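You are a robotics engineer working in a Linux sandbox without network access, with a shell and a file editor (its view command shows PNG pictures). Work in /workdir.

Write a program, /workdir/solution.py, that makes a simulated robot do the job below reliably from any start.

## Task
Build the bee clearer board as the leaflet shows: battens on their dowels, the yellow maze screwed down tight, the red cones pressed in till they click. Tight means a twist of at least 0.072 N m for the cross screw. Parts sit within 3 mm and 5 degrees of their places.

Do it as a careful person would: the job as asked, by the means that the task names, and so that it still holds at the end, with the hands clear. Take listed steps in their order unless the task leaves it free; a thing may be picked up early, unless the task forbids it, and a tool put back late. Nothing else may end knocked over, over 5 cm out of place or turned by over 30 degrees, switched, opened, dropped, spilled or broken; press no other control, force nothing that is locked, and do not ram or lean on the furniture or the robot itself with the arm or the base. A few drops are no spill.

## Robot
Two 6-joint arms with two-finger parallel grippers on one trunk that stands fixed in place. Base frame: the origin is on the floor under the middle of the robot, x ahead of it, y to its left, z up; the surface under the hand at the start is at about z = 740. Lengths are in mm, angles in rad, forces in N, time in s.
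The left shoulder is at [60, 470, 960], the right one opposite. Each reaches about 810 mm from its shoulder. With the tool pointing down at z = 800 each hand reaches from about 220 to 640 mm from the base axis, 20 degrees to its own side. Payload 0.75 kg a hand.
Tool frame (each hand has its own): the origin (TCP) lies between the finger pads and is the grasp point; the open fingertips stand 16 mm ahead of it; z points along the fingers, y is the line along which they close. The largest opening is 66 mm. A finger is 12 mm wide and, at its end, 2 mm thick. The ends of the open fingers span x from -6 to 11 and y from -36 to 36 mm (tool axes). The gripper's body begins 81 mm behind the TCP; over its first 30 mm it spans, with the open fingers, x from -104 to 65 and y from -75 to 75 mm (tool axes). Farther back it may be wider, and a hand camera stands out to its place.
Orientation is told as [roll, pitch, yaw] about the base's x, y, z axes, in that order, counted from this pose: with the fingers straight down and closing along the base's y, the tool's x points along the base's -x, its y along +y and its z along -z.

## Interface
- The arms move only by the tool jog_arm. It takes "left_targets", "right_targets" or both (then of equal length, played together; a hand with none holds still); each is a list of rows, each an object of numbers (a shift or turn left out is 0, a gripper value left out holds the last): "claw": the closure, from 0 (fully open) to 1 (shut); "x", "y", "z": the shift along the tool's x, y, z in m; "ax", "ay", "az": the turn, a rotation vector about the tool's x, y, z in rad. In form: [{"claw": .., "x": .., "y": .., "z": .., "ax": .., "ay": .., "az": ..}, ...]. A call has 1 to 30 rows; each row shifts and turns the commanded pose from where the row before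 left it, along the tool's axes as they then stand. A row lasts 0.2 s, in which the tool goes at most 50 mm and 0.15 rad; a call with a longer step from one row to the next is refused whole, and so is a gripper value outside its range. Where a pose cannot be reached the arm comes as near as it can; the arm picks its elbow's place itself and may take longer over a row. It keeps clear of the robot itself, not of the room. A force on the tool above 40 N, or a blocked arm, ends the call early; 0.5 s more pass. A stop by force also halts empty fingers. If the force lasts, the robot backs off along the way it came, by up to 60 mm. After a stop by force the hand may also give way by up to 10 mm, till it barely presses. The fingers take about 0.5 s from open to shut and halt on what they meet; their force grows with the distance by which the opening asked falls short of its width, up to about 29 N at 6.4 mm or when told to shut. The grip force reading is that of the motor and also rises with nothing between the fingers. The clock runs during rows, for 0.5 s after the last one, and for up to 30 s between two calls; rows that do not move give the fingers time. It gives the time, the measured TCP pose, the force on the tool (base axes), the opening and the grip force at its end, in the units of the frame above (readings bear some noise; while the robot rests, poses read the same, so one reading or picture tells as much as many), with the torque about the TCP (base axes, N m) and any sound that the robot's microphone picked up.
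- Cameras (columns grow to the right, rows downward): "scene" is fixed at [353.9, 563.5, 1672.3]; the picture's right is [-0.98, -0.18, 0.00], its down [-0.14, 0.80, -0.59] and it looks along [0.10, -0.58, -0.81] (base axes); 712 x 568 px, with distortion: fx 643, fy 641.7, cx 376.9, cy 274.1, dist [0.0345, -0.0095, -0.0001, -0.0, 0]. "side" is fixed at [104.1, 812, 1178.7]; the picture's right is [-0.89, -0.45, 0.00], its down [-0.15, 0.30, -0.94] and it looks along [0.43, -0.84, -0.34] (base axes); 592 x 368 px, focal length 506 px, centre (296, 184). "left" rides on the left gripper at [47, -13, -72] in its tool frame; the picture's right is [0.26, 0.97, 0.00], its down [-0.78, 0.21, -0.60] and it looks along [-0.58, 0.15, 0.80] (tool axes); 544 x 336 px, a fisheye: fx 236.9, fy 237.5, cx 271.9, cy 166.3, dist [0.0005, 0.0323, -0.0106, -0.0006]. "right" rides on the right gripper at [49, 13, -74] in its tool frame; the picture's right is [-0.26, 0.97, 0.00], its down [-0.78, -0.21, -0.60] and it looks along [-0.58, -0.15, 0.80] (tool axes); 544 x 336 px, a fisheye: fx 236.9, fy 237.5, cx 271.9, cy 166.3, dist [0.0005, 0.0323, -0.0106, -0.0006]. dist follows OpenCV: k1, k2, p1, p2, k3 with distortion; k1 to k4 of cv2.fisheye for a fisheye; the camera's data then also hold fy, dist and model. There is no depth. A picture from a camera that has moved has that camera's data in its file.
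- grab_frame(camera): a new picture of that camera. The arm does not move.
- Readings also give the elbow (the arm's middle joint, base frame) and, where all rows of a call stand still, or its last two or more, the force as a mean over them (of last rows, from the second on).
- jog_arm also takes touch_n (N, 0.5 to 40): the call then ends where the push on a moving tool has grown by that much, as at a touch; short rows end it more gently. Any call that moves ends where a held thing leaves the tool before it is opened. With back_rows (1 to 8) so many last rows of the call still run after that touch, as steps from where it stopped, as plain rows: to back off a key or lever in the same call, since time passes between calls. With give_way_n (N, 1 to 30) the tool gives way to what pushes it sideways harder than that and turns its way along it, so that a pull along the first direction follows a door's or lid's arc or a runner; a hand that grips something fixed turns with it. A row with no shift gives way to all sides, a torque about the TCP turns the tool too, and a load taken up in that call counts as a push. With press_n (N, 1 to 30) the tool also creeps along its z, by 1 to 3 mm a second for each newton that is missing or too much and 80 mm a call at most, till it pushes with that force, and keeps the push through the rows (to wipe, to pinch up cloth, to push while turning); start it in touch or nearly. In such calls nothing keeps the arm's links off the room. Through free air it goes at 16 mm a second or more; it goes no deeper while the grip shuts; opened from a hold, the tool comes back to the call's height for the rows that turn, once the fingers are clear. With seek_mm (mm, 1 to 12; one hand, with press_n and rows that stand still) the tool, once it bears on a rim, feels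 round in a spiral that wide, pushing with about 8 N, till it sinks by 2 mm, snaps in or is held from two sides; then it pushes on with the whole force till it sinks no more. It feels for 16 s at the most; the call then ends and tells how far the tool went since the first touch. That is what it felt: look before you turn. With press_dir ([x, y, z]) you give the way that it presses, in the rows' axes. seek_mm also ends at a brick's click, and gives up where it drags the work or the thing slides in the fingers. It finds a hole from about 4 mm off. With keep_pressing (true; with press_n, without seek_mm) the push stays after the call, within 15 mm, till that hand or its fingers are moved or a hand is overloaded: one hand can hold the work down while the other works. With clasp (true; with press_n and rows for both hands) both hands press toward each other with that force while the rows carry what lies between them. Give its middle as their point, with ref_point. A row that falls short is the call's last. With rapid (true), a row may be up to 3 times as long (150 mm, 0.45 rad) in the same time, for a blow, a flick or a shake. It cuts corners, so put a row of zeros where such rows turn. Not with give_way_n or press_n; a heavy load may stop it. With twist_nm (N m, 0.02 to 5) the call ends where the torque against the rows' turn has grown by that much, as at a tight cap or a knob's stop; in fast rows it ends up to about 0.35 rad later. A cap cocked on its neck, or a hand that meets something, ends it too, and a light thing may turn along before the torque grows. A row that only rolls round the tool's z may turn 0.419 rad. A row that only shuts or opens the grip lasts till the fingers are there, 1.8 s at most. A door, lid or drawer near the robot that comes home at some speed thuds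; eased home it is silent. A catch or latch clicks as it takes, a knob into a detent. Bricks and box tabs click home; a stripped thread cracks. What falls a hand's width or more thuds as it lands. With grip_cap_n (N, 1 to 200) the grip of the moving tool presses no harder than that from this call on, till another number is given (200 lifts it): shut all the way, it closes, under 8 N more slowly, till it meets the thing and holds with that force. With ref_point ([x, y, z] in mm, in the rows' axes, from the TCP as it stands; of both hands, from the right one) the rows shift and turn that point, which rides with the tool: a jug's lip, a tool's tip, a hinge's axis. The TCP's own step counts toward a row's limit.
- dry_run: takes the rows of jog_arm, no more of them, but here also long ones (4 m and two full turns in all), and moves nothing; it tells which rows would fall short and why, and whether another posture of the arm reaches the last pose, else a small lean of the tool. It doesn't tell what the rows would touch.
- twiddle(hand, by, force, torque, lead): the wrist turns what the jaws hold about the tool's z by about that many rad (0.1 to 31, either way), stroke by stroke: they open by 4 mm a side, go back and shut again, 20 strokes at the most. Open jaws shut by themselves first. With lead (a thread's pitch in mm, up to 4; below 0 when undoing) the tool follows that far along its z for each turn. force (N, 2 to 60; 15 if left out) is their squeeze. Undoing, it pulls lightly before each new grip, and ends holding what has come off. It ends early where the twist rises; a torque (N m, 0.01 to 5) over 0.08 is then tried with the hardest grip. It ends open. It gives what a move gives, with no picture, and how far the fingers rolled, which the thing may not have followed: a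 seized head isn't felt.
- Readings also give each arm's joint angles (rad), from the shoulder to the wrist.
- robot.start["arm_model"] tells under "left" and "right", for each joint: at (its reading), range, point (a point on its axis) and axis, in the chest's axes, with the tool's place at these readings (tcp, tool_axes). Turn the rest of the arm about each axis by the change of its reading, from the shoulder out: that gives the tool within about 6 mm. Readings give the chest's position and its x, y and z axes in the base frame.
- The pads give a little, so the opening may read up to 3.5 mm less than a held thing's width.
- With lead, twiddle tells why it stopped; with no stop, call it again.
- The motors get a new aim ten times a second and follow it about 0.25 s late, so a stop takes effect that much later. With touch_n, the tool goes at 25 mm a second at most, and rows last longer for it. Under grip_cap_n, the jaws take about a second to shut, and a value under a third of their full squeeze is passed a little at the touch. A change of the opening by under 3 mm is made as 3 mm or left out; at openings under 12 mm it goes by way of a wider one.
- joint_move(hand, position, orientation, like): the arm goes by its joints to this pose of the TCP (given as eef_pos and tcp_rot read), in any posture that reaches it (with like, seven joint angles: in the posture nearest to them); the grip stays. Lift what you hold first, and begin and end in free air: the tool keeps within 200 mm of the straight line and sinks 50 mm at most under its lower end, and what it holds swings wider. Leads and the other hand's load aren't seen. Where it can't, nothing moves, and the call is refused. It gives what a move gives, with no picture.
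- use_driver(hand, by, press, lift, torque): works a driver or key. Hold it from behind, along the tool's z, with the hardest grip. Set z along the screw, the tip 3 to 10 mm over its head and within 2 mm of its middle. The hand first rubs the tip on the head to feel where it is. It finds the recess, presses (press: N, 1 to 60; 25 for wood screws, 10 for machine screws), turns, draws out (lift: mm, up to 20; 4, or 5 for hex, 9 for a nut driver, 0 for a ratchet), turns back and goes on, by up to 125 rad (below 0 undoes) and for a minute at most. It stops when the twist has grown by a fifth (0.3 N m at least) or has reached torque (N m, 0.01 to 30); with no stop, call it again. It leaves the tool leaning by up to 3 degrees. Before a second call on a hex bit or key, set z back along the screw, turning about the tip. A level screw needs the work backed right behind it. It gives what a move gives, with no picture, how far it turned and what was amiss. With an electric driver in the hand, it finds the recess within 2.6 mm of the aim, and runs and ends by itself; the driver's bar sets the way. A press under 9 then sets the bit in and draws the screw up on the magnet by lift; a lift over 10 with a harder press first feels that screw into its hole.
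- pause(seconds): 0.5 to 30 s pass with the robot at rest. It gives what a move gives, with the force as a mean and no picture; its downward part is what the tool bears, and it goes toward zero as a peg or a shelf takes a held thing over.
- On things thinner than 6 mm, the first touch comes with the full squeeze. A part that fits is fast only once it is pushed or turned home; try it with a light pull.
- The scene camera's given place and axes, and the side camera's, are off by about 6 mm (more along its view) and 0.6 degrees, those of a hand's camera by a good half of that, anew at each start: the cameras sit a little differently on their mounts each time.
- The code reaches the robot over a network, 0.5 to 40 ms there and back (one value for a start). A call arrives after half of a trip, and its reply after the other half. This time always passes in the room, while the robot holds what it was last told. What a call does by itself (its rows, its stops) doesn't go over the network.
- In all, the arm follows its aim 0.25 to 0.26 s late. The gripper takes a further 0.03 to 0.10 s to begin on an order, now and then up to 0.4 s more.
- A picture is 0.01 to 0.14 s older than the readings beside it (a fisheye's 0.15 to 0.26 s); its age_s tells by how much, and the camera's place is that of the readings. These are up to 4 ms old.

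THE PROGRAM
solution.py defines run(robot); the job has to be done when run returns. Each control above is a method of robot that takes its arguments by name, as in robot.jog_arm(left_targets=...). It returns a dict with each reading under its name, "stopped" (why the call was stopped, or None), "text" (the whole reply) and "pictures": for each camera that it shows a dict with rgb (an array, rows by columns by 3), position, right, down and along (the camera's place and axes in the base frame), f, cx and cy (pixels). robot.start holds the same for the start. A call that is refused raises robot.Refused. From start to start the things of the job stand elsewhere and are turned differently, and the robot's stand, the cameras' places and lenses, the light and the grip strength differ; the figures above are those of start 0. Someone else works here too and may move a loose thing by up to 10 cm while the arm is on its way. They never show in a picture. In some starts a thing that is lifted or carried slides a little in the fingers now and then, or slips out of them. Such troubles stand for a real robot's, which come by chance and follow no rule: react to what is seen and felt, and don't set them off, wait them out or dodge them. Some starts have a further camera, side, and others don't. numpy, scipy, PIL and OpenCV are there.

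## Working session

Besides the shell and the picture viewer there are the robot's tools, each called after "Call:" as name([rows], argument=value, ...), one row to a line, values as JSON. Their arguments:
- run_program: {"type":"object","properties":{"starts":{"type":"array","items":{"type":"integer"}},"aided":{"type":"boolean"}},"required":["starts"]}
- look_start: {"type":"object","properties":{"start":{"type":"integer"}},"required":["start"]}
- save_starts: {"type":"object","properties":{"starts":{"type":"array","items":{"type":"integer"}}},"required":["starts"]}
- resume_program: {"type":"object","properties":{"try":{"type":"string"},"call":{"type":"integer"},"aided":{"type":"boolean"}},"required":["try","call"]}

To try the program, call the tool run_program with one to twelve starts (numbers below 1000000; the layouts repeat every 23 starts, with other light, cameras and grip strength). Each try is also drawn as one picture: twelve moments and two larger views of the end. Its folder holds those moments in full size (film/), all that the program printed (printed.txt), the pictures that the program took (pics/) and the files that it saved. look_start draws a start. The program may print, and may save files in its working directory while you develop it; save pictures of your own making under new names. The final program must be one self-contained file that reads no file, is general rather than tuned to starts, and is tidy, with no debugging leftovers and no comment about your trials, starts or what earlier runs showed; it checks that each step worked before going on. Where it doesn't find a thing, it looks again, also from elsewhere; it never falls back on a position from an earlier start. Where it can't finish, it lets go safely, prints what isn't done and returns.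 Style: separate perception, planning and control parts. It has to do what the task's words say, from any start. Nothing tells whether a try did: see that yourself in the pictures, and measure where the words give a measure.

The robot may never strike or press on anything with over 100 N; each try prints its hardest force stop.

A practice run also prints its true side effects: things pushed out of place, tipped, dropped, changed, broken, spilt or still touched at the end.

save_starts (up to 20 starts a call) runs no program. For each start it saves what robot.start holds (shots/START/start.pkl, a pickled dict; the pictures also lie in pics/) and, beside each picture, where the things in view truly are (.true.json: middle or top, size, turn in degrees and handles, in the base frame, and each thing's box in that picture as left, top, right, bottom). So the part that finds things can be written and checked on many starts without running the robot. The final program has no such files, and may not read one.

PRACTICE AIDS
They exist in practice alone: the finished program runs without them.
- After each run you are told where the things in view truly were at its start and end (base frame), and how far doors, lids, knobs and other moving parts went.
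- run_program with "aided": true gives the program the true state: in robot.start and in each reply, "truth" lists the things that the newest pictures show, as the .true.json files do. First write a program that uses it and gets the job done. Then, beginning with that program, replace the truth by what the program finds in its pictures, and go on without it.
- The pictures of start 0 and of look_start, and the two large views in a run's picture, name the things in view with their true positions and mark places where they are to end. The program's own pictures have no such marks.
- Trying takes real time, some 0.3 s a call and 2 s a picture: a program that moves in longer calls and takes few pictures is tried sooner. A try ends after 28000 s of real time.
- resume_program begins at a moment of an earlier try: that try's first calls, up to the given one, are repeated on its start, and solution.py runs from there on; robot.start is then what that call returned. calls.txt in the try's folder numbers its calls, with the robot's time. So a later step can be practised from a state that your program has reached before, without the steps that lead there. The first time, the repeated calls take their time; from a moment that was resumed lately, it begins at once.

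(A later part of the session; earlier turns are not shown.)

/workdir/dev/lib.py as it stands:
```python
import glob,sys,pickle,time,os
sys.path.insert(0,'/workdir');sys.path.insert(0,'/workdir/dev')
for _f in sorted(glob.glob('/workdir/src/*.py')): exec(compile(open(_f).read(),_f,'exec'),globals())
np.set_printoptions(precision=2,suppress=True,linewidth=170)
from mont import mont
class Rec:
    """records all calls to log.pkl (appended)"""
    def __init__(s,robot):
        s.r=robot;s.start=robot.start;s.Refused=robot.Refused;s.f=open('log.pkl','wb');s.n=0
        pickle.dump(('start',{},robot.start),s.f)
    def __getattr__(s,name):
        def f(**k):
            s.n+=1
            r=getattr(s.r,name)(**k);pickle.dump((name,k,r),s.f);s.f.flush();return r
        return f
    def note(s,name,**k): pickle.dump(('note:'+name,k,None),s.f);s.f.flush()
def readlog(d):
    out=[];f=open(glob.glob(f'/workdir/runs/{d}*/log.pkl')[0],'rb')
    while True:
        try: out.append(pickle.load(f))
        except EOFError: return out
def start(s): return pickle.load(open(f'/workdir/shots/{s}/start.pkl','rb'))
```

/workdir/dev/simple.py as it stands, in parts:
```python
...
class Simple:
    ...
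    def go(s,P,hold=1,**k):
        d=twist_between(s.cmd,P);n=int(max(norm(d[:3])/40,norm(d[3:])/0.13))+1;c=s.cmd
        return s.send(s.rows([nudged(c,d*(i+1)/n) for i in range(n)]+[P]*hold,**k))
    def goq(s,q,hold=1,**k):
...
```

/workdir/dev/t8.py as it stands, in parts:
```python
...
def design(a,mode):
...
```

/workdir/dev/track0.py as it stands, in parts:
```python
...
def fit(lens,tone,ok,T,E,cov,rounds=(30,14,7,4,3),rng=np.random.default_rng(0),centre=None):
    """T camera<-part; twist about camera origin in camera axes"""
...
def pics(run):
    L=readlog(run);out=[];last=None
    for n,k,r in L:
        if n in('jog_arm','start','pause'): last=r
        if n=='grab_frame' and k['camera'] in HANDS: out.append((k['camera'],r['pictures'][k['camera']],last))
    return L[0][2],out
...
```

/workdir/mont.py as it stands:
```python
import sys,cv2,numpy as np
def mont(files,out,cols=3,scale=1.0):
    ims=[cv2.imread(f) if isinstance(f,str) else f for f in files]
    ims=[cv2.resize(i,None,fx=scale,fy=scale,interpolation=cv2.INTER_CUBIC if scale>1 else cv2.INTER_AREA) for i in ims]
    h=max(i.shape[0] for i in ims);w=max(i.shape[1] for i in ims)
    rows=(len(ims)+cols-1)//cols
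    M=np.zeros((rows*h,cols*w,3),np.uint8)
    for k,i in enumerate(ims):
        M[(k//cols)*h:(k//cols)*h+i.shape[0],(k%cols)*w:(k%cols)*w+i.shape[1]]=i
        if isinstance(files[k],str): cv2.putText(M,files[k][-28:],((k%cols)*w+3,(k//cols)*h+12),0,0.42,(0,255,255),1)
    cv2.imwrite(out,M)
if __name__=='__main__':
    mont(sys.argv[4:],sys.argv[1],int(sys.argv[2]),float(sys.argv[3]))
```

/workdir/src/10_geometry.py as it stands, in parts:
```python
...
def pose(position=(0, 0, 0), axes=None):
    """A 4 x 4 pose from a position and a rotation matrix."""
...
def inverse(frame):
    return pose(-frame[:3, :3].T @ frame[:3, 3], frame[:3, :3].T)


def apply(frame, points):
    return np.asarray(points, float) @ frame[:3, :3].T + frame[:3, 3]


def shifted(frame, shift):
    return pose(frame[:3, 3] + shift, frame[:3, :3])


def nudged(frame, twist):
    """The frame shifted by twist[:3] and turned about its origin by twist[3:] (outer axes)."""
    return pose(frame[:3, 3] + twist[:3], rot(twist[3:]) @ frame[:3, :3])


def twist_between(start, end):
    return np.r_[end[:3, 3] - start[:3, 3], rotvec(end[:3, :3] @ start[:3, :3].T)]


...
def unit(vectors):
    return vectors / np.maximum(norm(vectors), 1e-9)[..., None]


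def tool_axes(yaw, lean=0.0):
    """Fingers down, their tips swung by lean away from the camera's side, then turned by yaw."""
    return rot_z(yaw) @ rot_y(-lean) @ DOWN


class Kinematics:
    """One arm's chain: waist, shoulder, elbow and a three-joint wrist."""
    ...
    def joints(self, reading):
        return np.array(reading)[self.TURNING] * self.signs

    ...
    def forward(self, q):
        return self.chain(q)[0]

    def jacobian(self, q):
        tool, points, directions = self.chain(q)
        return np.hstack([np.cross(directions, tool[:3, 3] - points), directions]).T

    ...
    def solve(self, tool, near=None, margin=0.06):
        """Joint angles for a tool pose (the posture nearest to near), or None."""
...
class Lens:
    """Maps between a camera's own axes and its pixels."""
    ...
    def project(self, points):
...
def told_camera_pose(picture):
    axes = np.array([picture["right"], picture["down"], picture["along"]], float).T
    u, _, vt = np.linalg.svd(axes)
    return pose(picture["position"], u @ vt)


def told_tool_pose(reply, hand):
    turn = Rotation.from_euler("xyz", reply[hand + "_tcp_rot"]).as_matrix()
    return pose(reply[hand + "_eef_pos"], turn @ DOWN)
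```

```bash
cd /workdir
cat > solution.py <<'E'
import sys;sys.path.insert(0,'/workdir/dev')
from simple import *
def run(robot):
    robot=Rec(robot);rng=np.random.default_rng(1)
    A={h:Simple(robot,h) for h in HANDS}
    b=[t for t in robot.start['truth'] if t['name']=='clearer board'][0];c=np.array(b['centre'])
    park={'left':pose((330,470,1050),DOWN),'right':pose((330,-440,1050),DOWN)}
    A['left'].go(park['left']);A['right'].go(park['right'])
    for h in ('right','left'):
        a=A[h];sg=1 if h=='left' else -1
        a.go(pose((c[0]-50,c[1]+sg*180,900),tool_axes(-sg*1.3,0.3)))
        a.go(pose((c[0]-30,c[1]+sg*160,805),tool_axes(-sg*1.4,0.1)))
        for cl in (0,0.2,0.4,0.55,0.7,0.85,1,0):
            r=a.go(a.cmd,hold=4,claw=cl);robot.grab_frame(camera=h);print(h,cl,r[h+'_gripper_width'],r[h+'_gripper_force'])
        a.go(shifted(a.cmd,[0,0,100]));a.go(park[h])
    if c[0]!=553: return
    R=A['right'];Lf=A['left']
    for yaw,cl in((0,0),(0,1),(1.57,0),(1.57,1),(-1.57,0.7)):
        R.go(pose((400,-50,960),tool_axes(yaw)),claw=cl,hold=3)
        Lf.goq(Lf.kin.solve(pose((385,75,960),tool_axes(-1.57,0.9))));robot.grab_frame(camera='left')
    Lf.go(park['left'])
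    R.go(pose((500,-250,850),DOWN))
    P=R.cmd
    for d in np.eye(3):
      for step,n in((0,6),(0.3,25),(0,3),(-0.5,30)):
        out=[]
        for i in range(n):
            P=shifted(P,d*step);r=R.go(P,hold=0);out.append(np.array(r['right_eef_pos'])-[500,-250,850])
        print(d,step);print(np.array(out).T)
E
```

```text
(no output)
```

Call:
run_program(starts=[0,5], aided=true)

```text
start 0: the program ran to its end; ended at 220 s after 251 calls; force stops 0; side effects: none; picture: runs/005_start0/film.png
truly, at the start (base frame, mm): clearer board middle [553.0, -135.0, 753.0], turned -91.0 degrees; long batten middle [347.0, -143.0, 749.0], turned -86.0 degrees; short batten middle [579.0, 189.0, 749.0], turned -12.0 degrees; long batten middle [403.0, -122.0, 749.0], turned -91.0 degrees; short batten middle [654.0, 297.0, 749.0], turned -173.0 degrees; escape maze middle [557.0, -446.0, 745.0], turned -1.0 degrees; escape cone middle [334.0, 197.0, 752.0], turned 156.0 degrees; escape cone middle [451.0, 293.0, 752.0], turned 133.0 degrees; escape cone middle [408.0, -451.0, 752.0], turned -42.0 degrees; escape cone middle [350.0, -530.0, 752.0], turned -74.0 degrees; stubby screwdriver middle [524.0, -548.0, 756.0], turned 31.0 degrees
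truly, at the end (base frame, mm): clearer board middle [553.0, -135.0, 753.0], turned -91.0 degrees; long batten middle [347.0, -143.0, 749.0], turned -86.0 degrees; short batten middle [579.0, 189.0, 749.0], turned -12.0 degrees; long batten middle [403.0, -122.0, 749.0], turned -91.0 degrees; short batten middle [654.0, 297.0, 749.0], turned -173.0 degrees; escape maze middle [557.0, -446.0, 745.0], turned -1.0 degrees; escape cone middle [334.0, 197.0, 752.0], turned 156.0 degrees; escape cone middle [451.0, 293.0, 752.0], turned 133.0 degrees; escape cone middle [408.0, -451.0, 752.0], turned -42.0 degrees; escape cone middle [350.0, -530.0, 752.0], turned -74.0 degrees; stubby screwdriver middle [524.0, -548.0, 756.0], turned 31.0 degrees; scrap tray middle [545.0, 450.0, 751.0], turned -90.0 degrees; leaflet middle [831.0, -39.0, 873.0], turned -95.0 degrees
2  2.9  3.1  2.7  2.6  2.5  2.5  1.8  1.7  1.3  1.3  0.7  0.8  0.1  0.  -0.2 -0.2 -0.6 -1.1 -1.3 -1.4 -1.6 -1.9 -2.1 -1.9 -1.8 -2.  -1.8 -1.7 -1.8]
 [ 1.1  1.3  1.2  0.3  0.2  0.1 -0.1 -2.6 -2.7 -3.7 -3.8 -5.1 -5.2 -6.5 -6.5 -6.8 -7.3 -7.7 -8.  -8.  -9.  -8.9 -8.9 -8.7 -8.5 -8.5 -8.2 -8.  -7.9 -8.5]]
[0. 1. 0.] 0
[[-5.7 -5.7 -5.8 -5.9 -6.  -6. ]
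 [-1.8 -1.7 -1.7 -1.7 -1.6 -1.6]
 [-8.5 -8.4 -8.4 -8.3 -8.2 -8.1]]
[0. 1. 0.] 0.3
[[-6.1 -6.1 -6.4 -6.4 -6.5 -6.5 -6.7 -6.7 -6.7 -6.7 -6.7 -7.1 -7.  -6.9 -6.9 -7.5 -7.6 -7.6 -7.8 -8.  -7.6 -7.5 -8.2 -7.7 -7.8]
 [-1.5 -1.5 -1.5 -1.4 -1.4 -1.3 -0.4 -0.3 -0.3 -0.2 -0.2  0.4  0.5  0.6  0.7  0.9  1.4  1.7  2.2  2.5  2.9  3.   3.6  3.9  4.5]
 [-8.1 -8.  -7.8 -7.7 -7.6 -7.6 -7.5 -7.4 -7.3 -7.2 -7.1 -6.9 -6.8 -6.6 -6.5 -6.2 -6.1 -6.  -5.8 -5.8 -5.8 -5.7 -5.6 -5.1 -4.8]]
[0. 1. 0.] 0
[[-7.7 -7.7 -7.6]
 [ 4.6  4.7  4.8]
 [-4.7 -4.6 -4.5]]
[0. 1. 0.] -0.5
[[-7.5 -7.5 -7.4 -7.6 -7.5 -7.5 -7.5 -7.5 -8.1 -7.9 -7.9 -8.  -7.8 -7.9 -7.9 -8.  -8.  -8.3 -8.8 -8.6 -8.2 -8.  -8.1 -8.8 -8.8 -8.6 -8.4 -8.8 -8.7 -8.8]
 [ 4.9  5.   5.   5.1  5.1  5.1  5.1  5.1  4.8  4.8  4.7  4.7  4.9  4.8  4.7  3.   2.9  2.7  1.2  0.7  0.1 -0.4 -0.3 -0.8 -0.9 -1.3 -2.2 -3.5 -3.6 -3.7]
 [-4.4 -4.4 -4.3 -4.1 -4.  -4.  -4.  -4.  -4.5 -4.5 -4.5 -4.5 -5.2 -5.2 -5.2 -5.8 -5.8 -6.  -6.8 -6.7 -7.  -6.9 -6.9 -8.  -8.  -7.9 -8.1 -8.9 -8.8 -8.8]]
[0. 0. 1.] 0
[[-8.8 -8.8 -8.8 -8.8 -8.9 -8.9]
 [-3.8 -3.8 -3.9 -4.  -4.4 -4.4]
 [-8.7 -8.6 -8.6 -8.5 -8.5 -8.4]]
[0. 0. 1.] 0.3
[[ -8.9  -8.8  -8.7  -8.7  -9.   -8.9  -9.3  -9.3  -9.3  -9.4  -9.4  -9.4  -9.9  -9.8  -9.7 -10.1 -10.  -10.  -10.7 -10.6 -10.5 -10.4 -10.4 -10.3 -10.3]
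 [ -4.5  -4.8  -4.9  -4.7  -4.9  -4.9  -5.4  -5.5  -5.5  -5.6  -5.6  -5.7  -6.   -6.   -6.   -6.2  -6.2  -6.2  -6.7  -6.6  -6.6  -6.8  -6.8  -6.8  -6.6]
 [ -8.4  -8.1  -8.   -7.9  -7.8  -7.6  -7.1  -7.   -6.8  -6.4  -6.2  -6.1  -5.9  -5.8  -5.7  -5.5  -5.3  -4.5  -4.6  -4.4  -4.1  -3.6  -3.4  -3.2  -3.1]]
[0. 0. 1.] 0
[[-10.2 -10.1  -9.7]
 [ -6.6  -6.5  -6.4]
 [ -2.9  -2.7  -2.4]]
[0. 0. 1.] -0.5
[[-9.9 -9.8 -9.7 -9.4 -9.4 -9.3 -8.1 -8.1 -7.7 -7.6 -7.7 -7.3 -7.1 -7.1 -7.2 -6.9 -6.6 -6.7 -6.7 -6.4 -6.5 -6.5 -6.7 -6.7 -6.7 -6.8 -6.8 -6.7 -6.3 -5.4]
 [-6.5 -6.5 -6.5 -6.5 -6.5 -6.4 -5.6 -5.7 -5.5 -5.5 -5.5 -5.4 -5.3 -5.3 -5.4 -5.6 -5.4 -5.5 -5.5 -5.4 -5.3 -5.3 -5.4 -5.4 -5.5 -5.5 -5.5 -5.5 -5.3 -5. ]
 [-2.2 -2.  -1.9 -1.8 -1.7 -1.6 -1.6 -1.5 -1.6 -1.6 -1.6 -1.6 -2.1 -2.1 -2.1 -2.3 -2.3 -2.4 -2.4 -2.5 -2.4 -2.5 -3.5 -3.6 -3.6 -3.7 -3.8 -3.9 -4.  -4.2]]

start 5: the program ran to its end; ended at 50 s after 42 calls; force stops 0; side effects: none; picture: runs/005_start5/film.png
truly, at the start (base frame, mm): clearer board middle [528.0, -142.0, 753.0], turned -91.0 degrees; long batten middle [282.0, -163.0, 749.0], turned -91.0 degrees; short batten middle [445.0, 167.0, 749.0], turned 176.0 degrees; long batten middle [348.0, -227.0, 749.0], turned -89.0 degrees; short batten middle [674.0, 258.0, 749.0], turned -4.0 degrees; escape maze middle [475.0, -459.0, 745.0], turned 0.0 degrees; escape cone middle [316.0, 293.0, 752.0], turned 67.0 degrees; escape cone middle [392.0, 287.0, 752.0], turned -160.0 degrees; escape cone middle [310.0, -535.0, 752.0], turned 147.0 degrees; escape cone middle [683.0, -419.0, 752.0], turned 94.0 degrees; stubby screwdriver middle [495.0, -558.0, 756.0], turned 6.0 degrees; leaflet middle [805.0, -144.0, 873.0], turned -89.0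 degrees
truly, at the end (base frame, mm): clearer board middle [528.0, -142.0, 753.0], turned -91.0 degrees; long batten middle [282.0, -163.0, 749.0], turned -91.0 degrees; short batten middle [445.0, 167.0, 749.0], turned 176.0 degrees; long batten middle [348.0, -227.0, 749.0], turned -89.0 degrees; short batten middle [674.0, 258.0, 749.0], turned -4.0 degrees; escape maze middle [475.0, -459.0, 745.0], turned 0.0 degrees; escape cone middle [316.0, 293.0, 752.0], turned 67.0 degrees; escape cone middle [392.0, 287.0, 752.0], turned -160.0 degrees; escape cone middle [310.0, -535.0, 752.0], turned 147.0 degrees; escape cone middle [683.0, -419.0, 752.0], turned 94.0 degrees; scrap tray middle [495.0, 450.0, 751.0], turned -90.0 degrees; stubby screwdriver middle [495.0, -558.0, 756.0], turned 6.0 degrees
right 0 66.0 0.2
right 0.2 53.0 0.1
right 0.4 40.0 0.0
right 0.55 30.0 0.0
right 0.7 20.0 0.0
right 0.85 10.0 0.0
right 1 0.0 25.6
right 0 65.9 0.1
left 0 66.0 0.1
left 0.2 53.0 0.0
left 0.4 40.0 0.1
left 0.55 30.0 0.0
left 0.7 20.0 0.0
left 0.85 10.0 0.1
left 1 0.0 25.9
left 0 65.9 0.1
```

```bash
cd /workdir; export OMP_NUM_THREADS=1; cat > dev/t9.py <<'E'
from track0 import *
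st,ps=pics('005_start0')
def br(p,z=1): return (255*(p['rgb'][:,:,::-1]/255.)**0.55).astype(np.uint8)
mont([br(ps[i][1]) for i in (0,4,6,12,16,17,18,19,20)],'v/a.png',3,1.2)
E
python3 dev/t9.py
```

```text
(no output)
```

View /workdir/v/a.png

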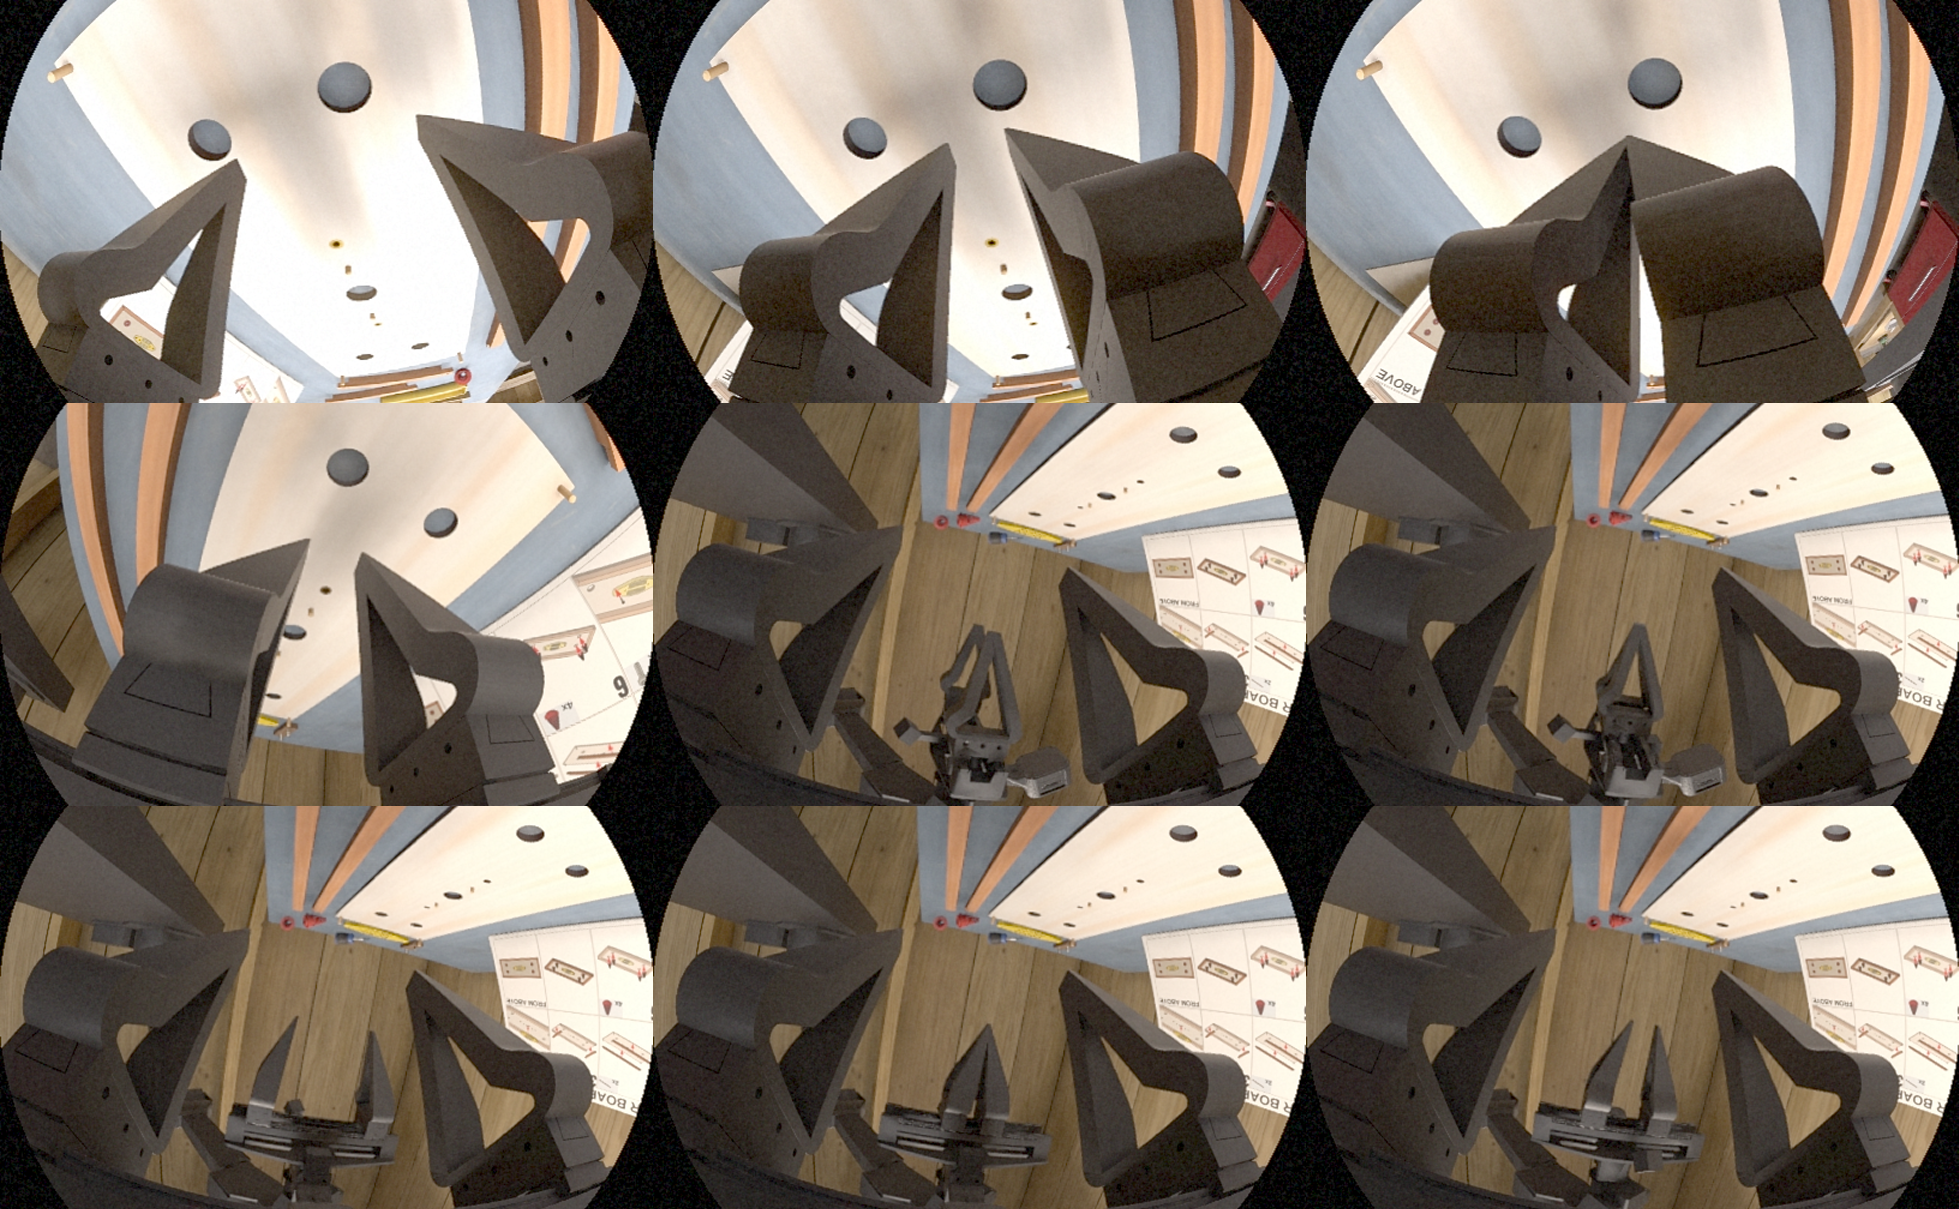

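```bash
cd /workdir; export OMP_NUM_THREADS=1; cat > dev/t10.py <<'E'
from track0 import *
st,ps=pics('005_start0')
h,p,r=ps[0];M={hh:inverse(told_tool_pose(st,hh))@told_camera_pose(st['pictures'][hh]) for hh in HANDS}
np.set_printoptions(precision=4);print(M);np.set_printoptions(precision=1)
lens=Lens(p);Mr=pose([-2.5,-1.6,-1.2],rot([-.005,-.005,0]))@M['right']
def tri(obs):
    def f(X):
        return np.concatenate([lens.project(apply(inverse(Mr),[X[0],s*(w/2+X[1]),X[2]]))-np.array(uv)/1.2 for s,w,uv in obs])
    r=least_squares(f,[0,0,0.]);return r.x,r.fun
for nm,obs in dict(
 tip_p=[(-1,66,(237,159)),(1,66,(417,115)),(-1,20,(947-653,143)),(1,20,(1006-653,128))],
 tip_m=[(-1,66,(245,178)),(1,66,(419,135)),(-1,20,(956-653,165))],
 base=[(-1,66,(218,390)),(1,66,(515,355)),(-1,20,(946-653,390))],
 knuck=[(-1,66,(85,253)),(1,66,(582,139)),(-1,20,(800-653,238))],
 knuck_out=[(-1,66,(39,285)),(-1,20,(741-653,275)),(-1,0,(1432-1306,272))],
 knuck_in=[(-1,66,(125,248)),(-1,20,(838-653,233)),(-1,0,(1541-1306,225)),(1,66,(555,160)),(1,20,(1078-653,182))],
 heel=[(-1,66,(78,322)),(-1,20,(817-653,337)),(-1,0,(1541-1306,337))],
 heel_out=[(-1,66,(44,318)),(-1,20,(752-653,322)),(-1,0,(1447-1306,328))],
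 win=[(-1,66,(227,198)),(1,66,(441,162)),(-1,20,(944-653,188))],
 ).items(): print(nm,*tri(obs))
E
python3 dev/t10.py
```

```text
{'left': array([[  0.2567,  -0.7756,  -0.5767,  47.5531],
       [  0.9665,   0.2057,   0.1535, -12.3209],
       [ -0.0004,  -0.5967,   0.8024, -72.2027],
       [  0.    ,   0.    ,   0.    ,   1.    ]]), 'right': array([[ -0.2554,  -0.7752,  -0.5778,  49.2874],
       [  0.9668,  -0.2046,  -0.1529,  12.5829],
       [  0.0003,  -0.5977,   0.8017, -73.9108],
       [  0.    ,   0.    ,   0.    ,   1.    ]])}
tip_p [ 8.4  0.4 15.4] [-0.1 -0.3  0.7 -0.1  0.8 -0.3  0.2  0.3]
tip_m [ 1.  -0.3 13.1] [-0.  -0.2  0.7  1.7 -0.1 -1.7]
base [-23.9   6.5 -55.4] [ 0.1  0.3  0.1 -2.1  0.8  1.8]
knuck [ 25.2  15.5 -44.3] [ 0.4 -2.5  7.6  1.4  6.2 -2.7]
knuck_out [ 27.4  23.8 -54.8] [-0.9 -2.7  1.3  1.4 -0.5  0.5]
knuck_in [ 21.4  10.4 -41.1] [-8.   1.   6.9  0.3  5.1 -1.2 -0.7 -3.3  6.   0.8]
heel [ 22.6   6.1 -61.8] [-2.   4.9  2.2 -1.7 -1.1 -1.7]
heel_out [ 23.   21.3 -60.8] [-0.6  0.1  1.   1.7 -0.5 -1.5]
win [ 1.2  2.1 -2.2] [ 1.2  4.6  0.  -5.   1.1  0.4]
```

```bash
cd /workdir; export OMP_NUM_THREADS=1; cat > dev/t11.py <<'E'
from track0 import *
# finger lines: each has two end points (x,y,z); z fixed for A,B; x fixed for C
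G0=dict(A=[[8.6,1.5,14],[22,13,-34]],B=[[0.3,0,11],[-20,5.5,-45]],C=[[2,0,13.5],[7.5,0,15.2]])
OUT=dict(A=[1,0.5,0.3],B=[-1,-0.3,0.3],C=[0,-0.3,1]);N=dict(A=30,B=30,C=8)
def geom(g):
    G={k:np.array(v,float) for k,v in G0.items()}
    G['A'][:,:2]+=g[:4].reshape(2,2);G['B'][:,:2]+=g[4:8].reshape(2,2);G['C'][:,2]+=g[8:10];return G
def edges(g,w):
    out=[]
    for s in(1,-1):
        m=np.array([1,s,1])
        for k,(a,b) in geom(g).items():
            P=(np.linspace(a,b,N[k])+[0,w/2,0])*m;out.append(np.stack([P,np.tile(unit(b-a)*m,(N[k],1)),np.tile(np.array(OUT[k])*m,(N[k],1))],1))
    return np.concatenate(out)
views=[]
for s in range(40):
    st=start(s)
    for h in HANDS:
        p=st['pictures'][h];views.append(dict(key=(s,h),p=p,w=66.,M=inverse(told_tool_pose(st,h))@told_camera_pose(p)))
print(np.std([v['M'][:3,3] for v in views[::2]],0),np.mean([v['M'][:3,3] for v in views[::2]],0),np.mean([v['M'][:3,3] for v in views[1::2]],0))
for s in(0,5):
    st,ps=pics(f'005_start{s}')
    for h,p,r in ps[:16]:
        if r[h+'_gripper_width']>25: views.append(dict(key=(s,h),p=p,w=r[h+'_gripper_width'],M=inverse(told_tool_pose(r,h))@told_camera_pose(p)))
g=np.zeros(10)
for rep in range(3):
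    for v in views:
        p=v['p'];v['lens']=Lens(p);tone=-(255*(p['rgb'].astype(np.float32).max(2)/255)**0.8)
        T=v.get('T',inverse(v['M']))
        v['T'],C,v['d']=fit(v['lens'],tone,np.ones(tone.shape,bool),inverse(v['M']),edges(g,v['w']),np.diag([3,3,3,.007,.007,.007])**2,rounds=(25,12,6,3,3))
    keys=sorted(set(v['key'] for v in views));n=11+6*len(keys);H=np.zeros((n,n));b=np.zeros(n)
    X={}
    for v in views:
        if v['key'] not in X: D=inverse(v['T'])@inverse(v['M']);X[v['key']]=twist_between(v['M'],inverse(v['T']))
    for it in range(3):
        H[:]=0;b[:]=0;rs=[]
        for v in views:
            d=v['d']
            if d['frac']<0.6: continue
            i=11+6*keys.index(v['key'])
            def r(x): return ((v['lens'].project(apply(inverse(nudged(v['M'],X[v['key']]+x[11:])),edges(g+x[:10],v['w'])[d['idx'],0]))-d['uv'])*d['n']).sum(1)+x[10]
            r0=r(np.zeros(17));J=np.stack([(r(e*1e-4)-r0)/1e-4 for e in np.eye(17)],1);ix=np.r_[:11,i:i+6]
            H[np.ix_(ix,ix)]+=J.T@J;b[ix]-=J.T@r0;rs.append(r0.std())
        pr=np.r_[np.full(10,0.1),1e4,np.tile(1/np.array([2.5,2.5,2.5,.004,.004,.004])**2,len(keys))];cur=np.r_[g,0,np.concatenate([X[k] for k in keys])]
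        x=np.linalg.solve(H+np.diag(pr),b-pr*cur);g=g+x[:10]
        for j,k in enumerate(keys): X[k]=X[k]+x[11+6*j:17+6*j]
    print(np.mean(rs),len(rs),np.mean([v['d']['frac'] for v in views]),geom(g))
XX=np.array([X[k] for k in keys])*[1,1,1,1e3,1e3,1e3];print(XX[::2].mean(0),XX[1::2].mean(0),XX.std(0))
for s in(0,9,25):print(s,X[s,'left'],X[s,'right'])
print(np.sort([v['d']['frac'] for v in views])[::5])
ims=[]
for v in views[2:80:13]:
    im=v['p']['rgb'][:,:,::-1].copy();d=v['d']
    for u in d['all']: cv2.circle(im,tuple(np.rint(u).astype(int)),1,(0,0,255),-1)
    for u in d['uv']: cv2.circle(im,tuple(np.rint(u).astype(int)),1,(0,200,0),-1)
    ims.append(im)
mont(ims,'v/a.png',3,1)
E
time python3 dev/t11.py
```

```text
[0.37 0.24 0.42] [ 48.58 -12.94 -73.62] [ 48.47  12.85 -73.87]
0.24843481334541673 100 0.8592647058823527 {'A': array([[  8.89,   2.32,  14.  ],
       [ 19.14,  21.82, -34.  ]]), 'B': array([[ -3.32,   0.57,  11.  ],
       [-23.58,   6.1 , -45.  ]]), 'C': array([[ 2.  ,  0.  , 16.61],
       [ 7.5 ,  0.  , 17.65]])}
0.23553513918186614 100 0.9859558823529411 {'A': array([[  8.65,   3.03,  14.  ],
       [ 18.38,  23.36, -34.  ]]), 'B': array([[ -3.26,   0.51,  11.  ],
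       [-23.34,   5.99, -45.  ]]), 'C': array([[ 2.  ,  0.  , 15.98],
       [ 7.5 ,  0.  , 15.94]])}
0.2350291731901299 100 0.9861029411764706 {'A': array([[  8.68,   3.03,  14.  ],
       [ 18.42,  23.3 , -34.  ]]), 'B': array([[ -3.26,   0.53,  11.  ],
       [-23.31,   5.99, -45.  ]]), 'C': array([[ 2.  ,  0.  , 16.01],
       [ 7.5 ,  0.  , 15.97]])}
[ 0.69  0.27 -1.18 -1.57  0.27 -0.86] [-0.5  -0.16  0.23 -0.84 -0.38 -0.43] [2.8  1.98 3.78 2.32 2.6  3.26]
0 [ 3.93 -2.23 -9.68  0.    0.    0.  ] [-2.15 -2.43 -0.78 -0.01 -0.   -0.  ]
9 [ 1.89 -0.94  0.84 -0.    0.    0.  ] [-1.35 -1.36  0.18 -0.   -0.    0.  ]
25 [ 1.87  3.12 -5.4  -0.   -0.   -0.  ] [-1.62 -7.41 -6.47  0.    0.   -0.  ]
[0.9  0.96 0.97 0.97 0.98 0.98 0.99 0.99 0.99 0.99 0.99 0.99 0.99 0.99 1.   1.   1.   1.   1.   1.  ]
real	0m28.075s
user	0m27.029s
sys	0m0.919s
```

```bash
cd /workdir
export OMP_NUM_THREADS=1; cat > dev/t12.py <<'E'
from lib import *
np.set_printoptions(precision=2)
# stiffness: joint torque from the force reading against servo error
for run in('004_start0','004_start9','004_start25'):
  L=readlog(run);st=L[0][2]
  K={h:Kinematics(st['arm_model'][h],np.array(st['chest position'])) for h in HANDS}
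  for h in HANDS:
    E=[];T=[];M=[]
    for i,(n,k,r) in enumerate(L):
        if n=='note:cmd' and k['h']==h:
            r=L[i-1][2];P=told_tool_pose(r,h);q=K[h].solve(P,k['q'],0)
            E.append(q-k['q']);T.append(K[h].jacobian(q).T@np.r_[np.array(r[h+'_force'])/1000,r[h+'_ft_torque']])
            M.append(twist_between(np.eye(4),inverse(P)@told_camera_pose(L[i+1][2]['pictures'][h])))
    E,T=np.array(E),np.array(T)
    print(run,h,'kp',np.array([np.polyfit(E[:,j],T[:,j],1)[0] for j in range(6)]),'corr',np.array([np.corrcoef(E[:,j],T[:,j])[0,1] for j in range(6)]),'tau sd',T.std(0),'mount sd',np.std(M,0)*[1,1,1,1e3,1e3,1e3])
E
python3 dev/t12.py
python3 - <<'E'
import cv2,sys
sys.path.insert(0,'/workdir')
from mont import mont
P='/workdir/runs/003_start0/pics/'
c=lambda f,x,y,w=110:cv2.resize(cv2.imread(P+f)[y:y+w,x:x+w],(550,550),interpolation=cv2.INTER_CUBIC)
mont([c('032_left.png',230,40),c('009_right.png',260,70,80),c('022_right.png',265,20,80),c('022_right.png',265,110,70),c('024_right.png',295,95,60),c('035_left.png',305,110,70)],'/workdir/v/a.png',3,1)
E
```

```text
004_start0 left kp [ 23.43 -13.31 125.21  -0.57  31.33   3.92] corr [ 0.24 -0.31  0.68 -0.03  0.11  0.51] tau sd [0.38 0.58 1.71 0.14 1.31 0.05] mount sd [0.2  0.19 0.17 0.91 0.83 0.66]
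004_start0 right kp [ 0.02 -9.41 84.56  3.27 -6.34  3.33] corr [ 0.   -0.27  0.52  0.12 -0.03  0.57] tau sd [0.3  0.38 1.54 0.14 1.05 0.05] mount sd [0.35 0.54 0.23 1.03 0.9  0.73]
004_start9 left kp [19.93  1.41 10.69  4.71 44.41  2.48] corr [0.21 0.04 0.1  0.21 0.32 0.42] tau sd [0.4  0.57 1.48 0.13 1.17 0.03] mount sd [0.17 0.16 0.15 0.82 0.68 0.57]
004_start9 right kp [  7.    -9.44  85.22   3.98 -32.64   1.53] corr [ 0.13 -0.24  0.63  0.21 -0.24  0.27] tau sd [0.31 0.33 1.37 0.1  0.84 0.04] mount sd [0.25 0.36 0.17 0.78 0.92 0.53]
004_start25 left kp [ 30.3  -10.1   26.85  -6.85  36.65   3.07] corr [ 0.23 -0.2   0.21 -0.3   0.22  0.47] tau sd [0.51 0.64 1.66 0.11 1.31 0.04] mount sd [0.2  0.18 0.13 0.66 1.05 0.64]
004_start25 right kp [ 14.84 -13.77  93.13   2.13 -12.14   2.58] corr [ 0.18 -0.3   0.5   0.08 -0.05  0.55] tau sd [0.45 0.57 1.76 0.15 1.31 0.05] mount sd [0.48 0.27 0.22 0.85 1.15 0.74]
```

View /workdir/v/a.png

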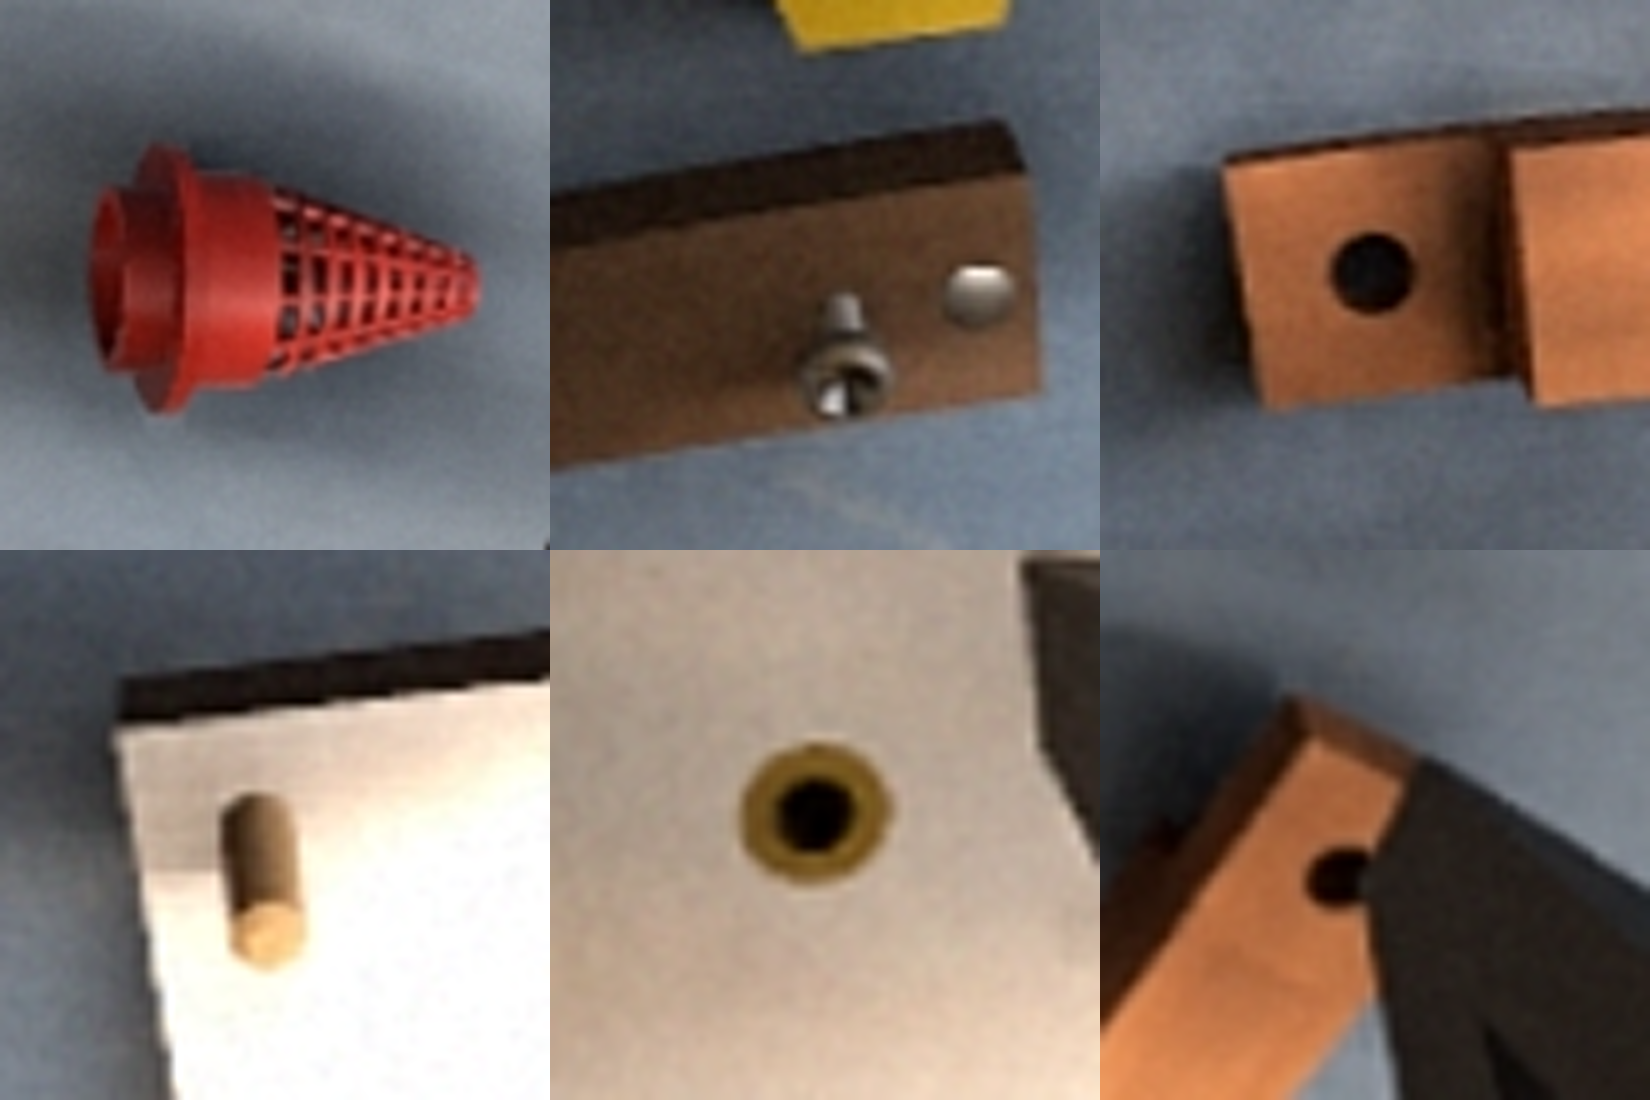

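```bash
cd /workdir; export OMP_NUM_THREADS=1; cat > dev/t13.py <<'E'
src=open('/workdir/dev/t8.py').read().split("for run in")[0];exec(src)
np.set_printoptions(precision=2)
for run in('004_start0','004_start9','004_start25'):
    S=[a for a in A if a['run']==run and a['d']['frac']>0.9]
    Mm={h:nudged(np.eye(4),np.mean([twist_between(np.eye(4),inverse(a['tool'])@a['told']) for a in S if a['h']==h],0)) for h in HANDS}
    for src in('cam','tool','joints'):
      for mode in('bl','blk','blkd','blkg'):
        _,pri,nm=design(S[0],mode);n=len(pri);Xs=[];ys=[];Ws=[]
        for a in S:
            k=K[a['h']];M=Mm[a['h']];tt=a['B']@inverse(a['T'])@inverse(M)
            told={'cam':a['told']@inverse(M),'tool':a['tool'],'joints':k.forward(k.joints(a['q']))}[src];y=twist_between(told,tt)
            X=np.zeros((6,4+2*n));X[:3,:3]=-np.eye(3);X[:3,3]=-np.cross(EZ,tt[:3,3]-a['B'][:3,3]);X[5,3]=-1
            i=4+n*HANDS.index(a['h']);X[:,i:i+n]=design(a,mode)[0];Xs.append(X);ys.append(y)
        w=np.tile([2,2,2,600,600,600],len(S));X=np.vstack(Xs);y=np.concatenate(ys);p=np.r_[.3,.3,.5,.005,pri,pri]
        x=np.linalg.solve((X.T*w**2)@X+np.diag(1/p**2),X.T@(w**2*y));r=(y-X@x).reshape(-1,6)
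        if mode=='blk' or src=='cam': print(run,src,mode,r.std(0)*[1,1,1,1e3,1e3,1e3])
for a in A[36:48]:
    k=K[a['h']];print(twist_between(Mm['right'],inverse(a['tool'])@a['told'])*[1,1,1,1e3,1e3,1e3],twist_between(Mm['right'],inverse(k.forward(k.joints(a['q'])))@a['told'])*[1,1,1,1e3,1e3,1e3])
E
python3 dev/t13.py
```

```text
004_start0 cam bl [0.33 0.4  0.46 1.43 1.99 1.44]
004_start0 cam blk [0.32 0.39 0.42 1.43 1.87 1.2 ]
004_start0 cam blkd [0.32 0.4  0.41 1.33 1.8  1.15]
004_start0 cam blkg [0.33 0.39 0.41 1.43 1.81 1.19]
004_start0 tool blk [0.34 0.38 0.42 1.51 1.88 1.33]
004_start0 joints blk [0.4  0.44 0.49 1.51 1.98 1.29]
004_start9 cam bl [0.45 0.43 0.71 1.58 2.84 1.98]
004_start9 cam blk [0.45 0.45 0.68 1.58 2.65 1.93]
004_start9 cam blkd [0.46 0.43 0.67 1.5  2.59 1.85]
004_start9 cam blkg [0.48 0.42 0.64 1.62 2.56 1.92]
004_start9 tool blk [0.47 0.44 0.68 1.64 2.56 1.99]
004_start9 joints blk [0.52 0.46 0.74 1.7  2.58 2.19]
004_start25 cam bl [0.43 0.61 0.71 1.53 2.77 1.47]
004_start25 cam blk [0.43 0.58 0.69 1.51 2.61 1.48]
004_start25 cam blkd [0.43 0.58 0.68 1.49 2.59 1.43]
004_start25 cam blkg [0.43 0.57 0.66 1.57 2.59 1.44]
004_start25 tool blk [0.41 0.58 0.68 1.59 2.81 1.53]
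004_start25 joints blk [0.52 0.61 0.8  1.61 2.74 1.58]
[-0.82 -1.36 -1.2   0.56 -2.24 -0.  ] [-0.28 -1.47 -1.51  0.11 -1.92 -0.21]
[-0.88 -1.13 -1.77 -0.35 -2.9  -0.52] [-0.45 -1.55 -1.53 -0.24 -2.29 -0.91]
[-1.05 -1.58 -1.14 -0.51 -1.13  1.37] [-1.44 -2.07 -0.93  1.25 -1.75  1.82]
[-0.39 -1.1  -1.27 -0.64 -2.59  0.67] [-0.61 -1.11 -1.46 -0.11 -3.07  1.41]
[-0.69 -0.86 -1.18  0.53 -2.52  0.97] [-0.45 -0.51 -1.05 -0.08 -1.94  1.48]
[-0.95 -0.72 -0.92  0.81 -0.81 -0.04] [-0.3  -0.69 -1.25 -0.06 -1.47  2.19]
[-0.94 -0.4  -1.61  1.16  0.21 -0.39] [-0.88 -0.04 -1.29  0.42 -0.31  1.66]
[-0.83 -0.71 -1.64  0.52 -1.46 -0.17] [-0.38 -0.81 -1.55  0.48 -1.23 -0.74]
[-0.94 -0.64 -1.79 -0.11 -0.89 -0.29] [-0.45 -0.55 -1.9  -0.87 -1.71  0.15]
[-1.24 -0.29 -1.12  0.13 -0.34  1.23] [-1.08 -0.13 -1.48  0.58 -1.8  -0.18]
[-0.85 -0.37 -1.11  1.27 -0.82  0.89] [-0.98  0.22 -1.35  0.24 -1.18  1.41]
[-1.3  -1.98 -1.2  -0.55 -0.33  0.68] [-1.47 -2.35 -1.46 -1.11 -2.21  1.7 ]
```

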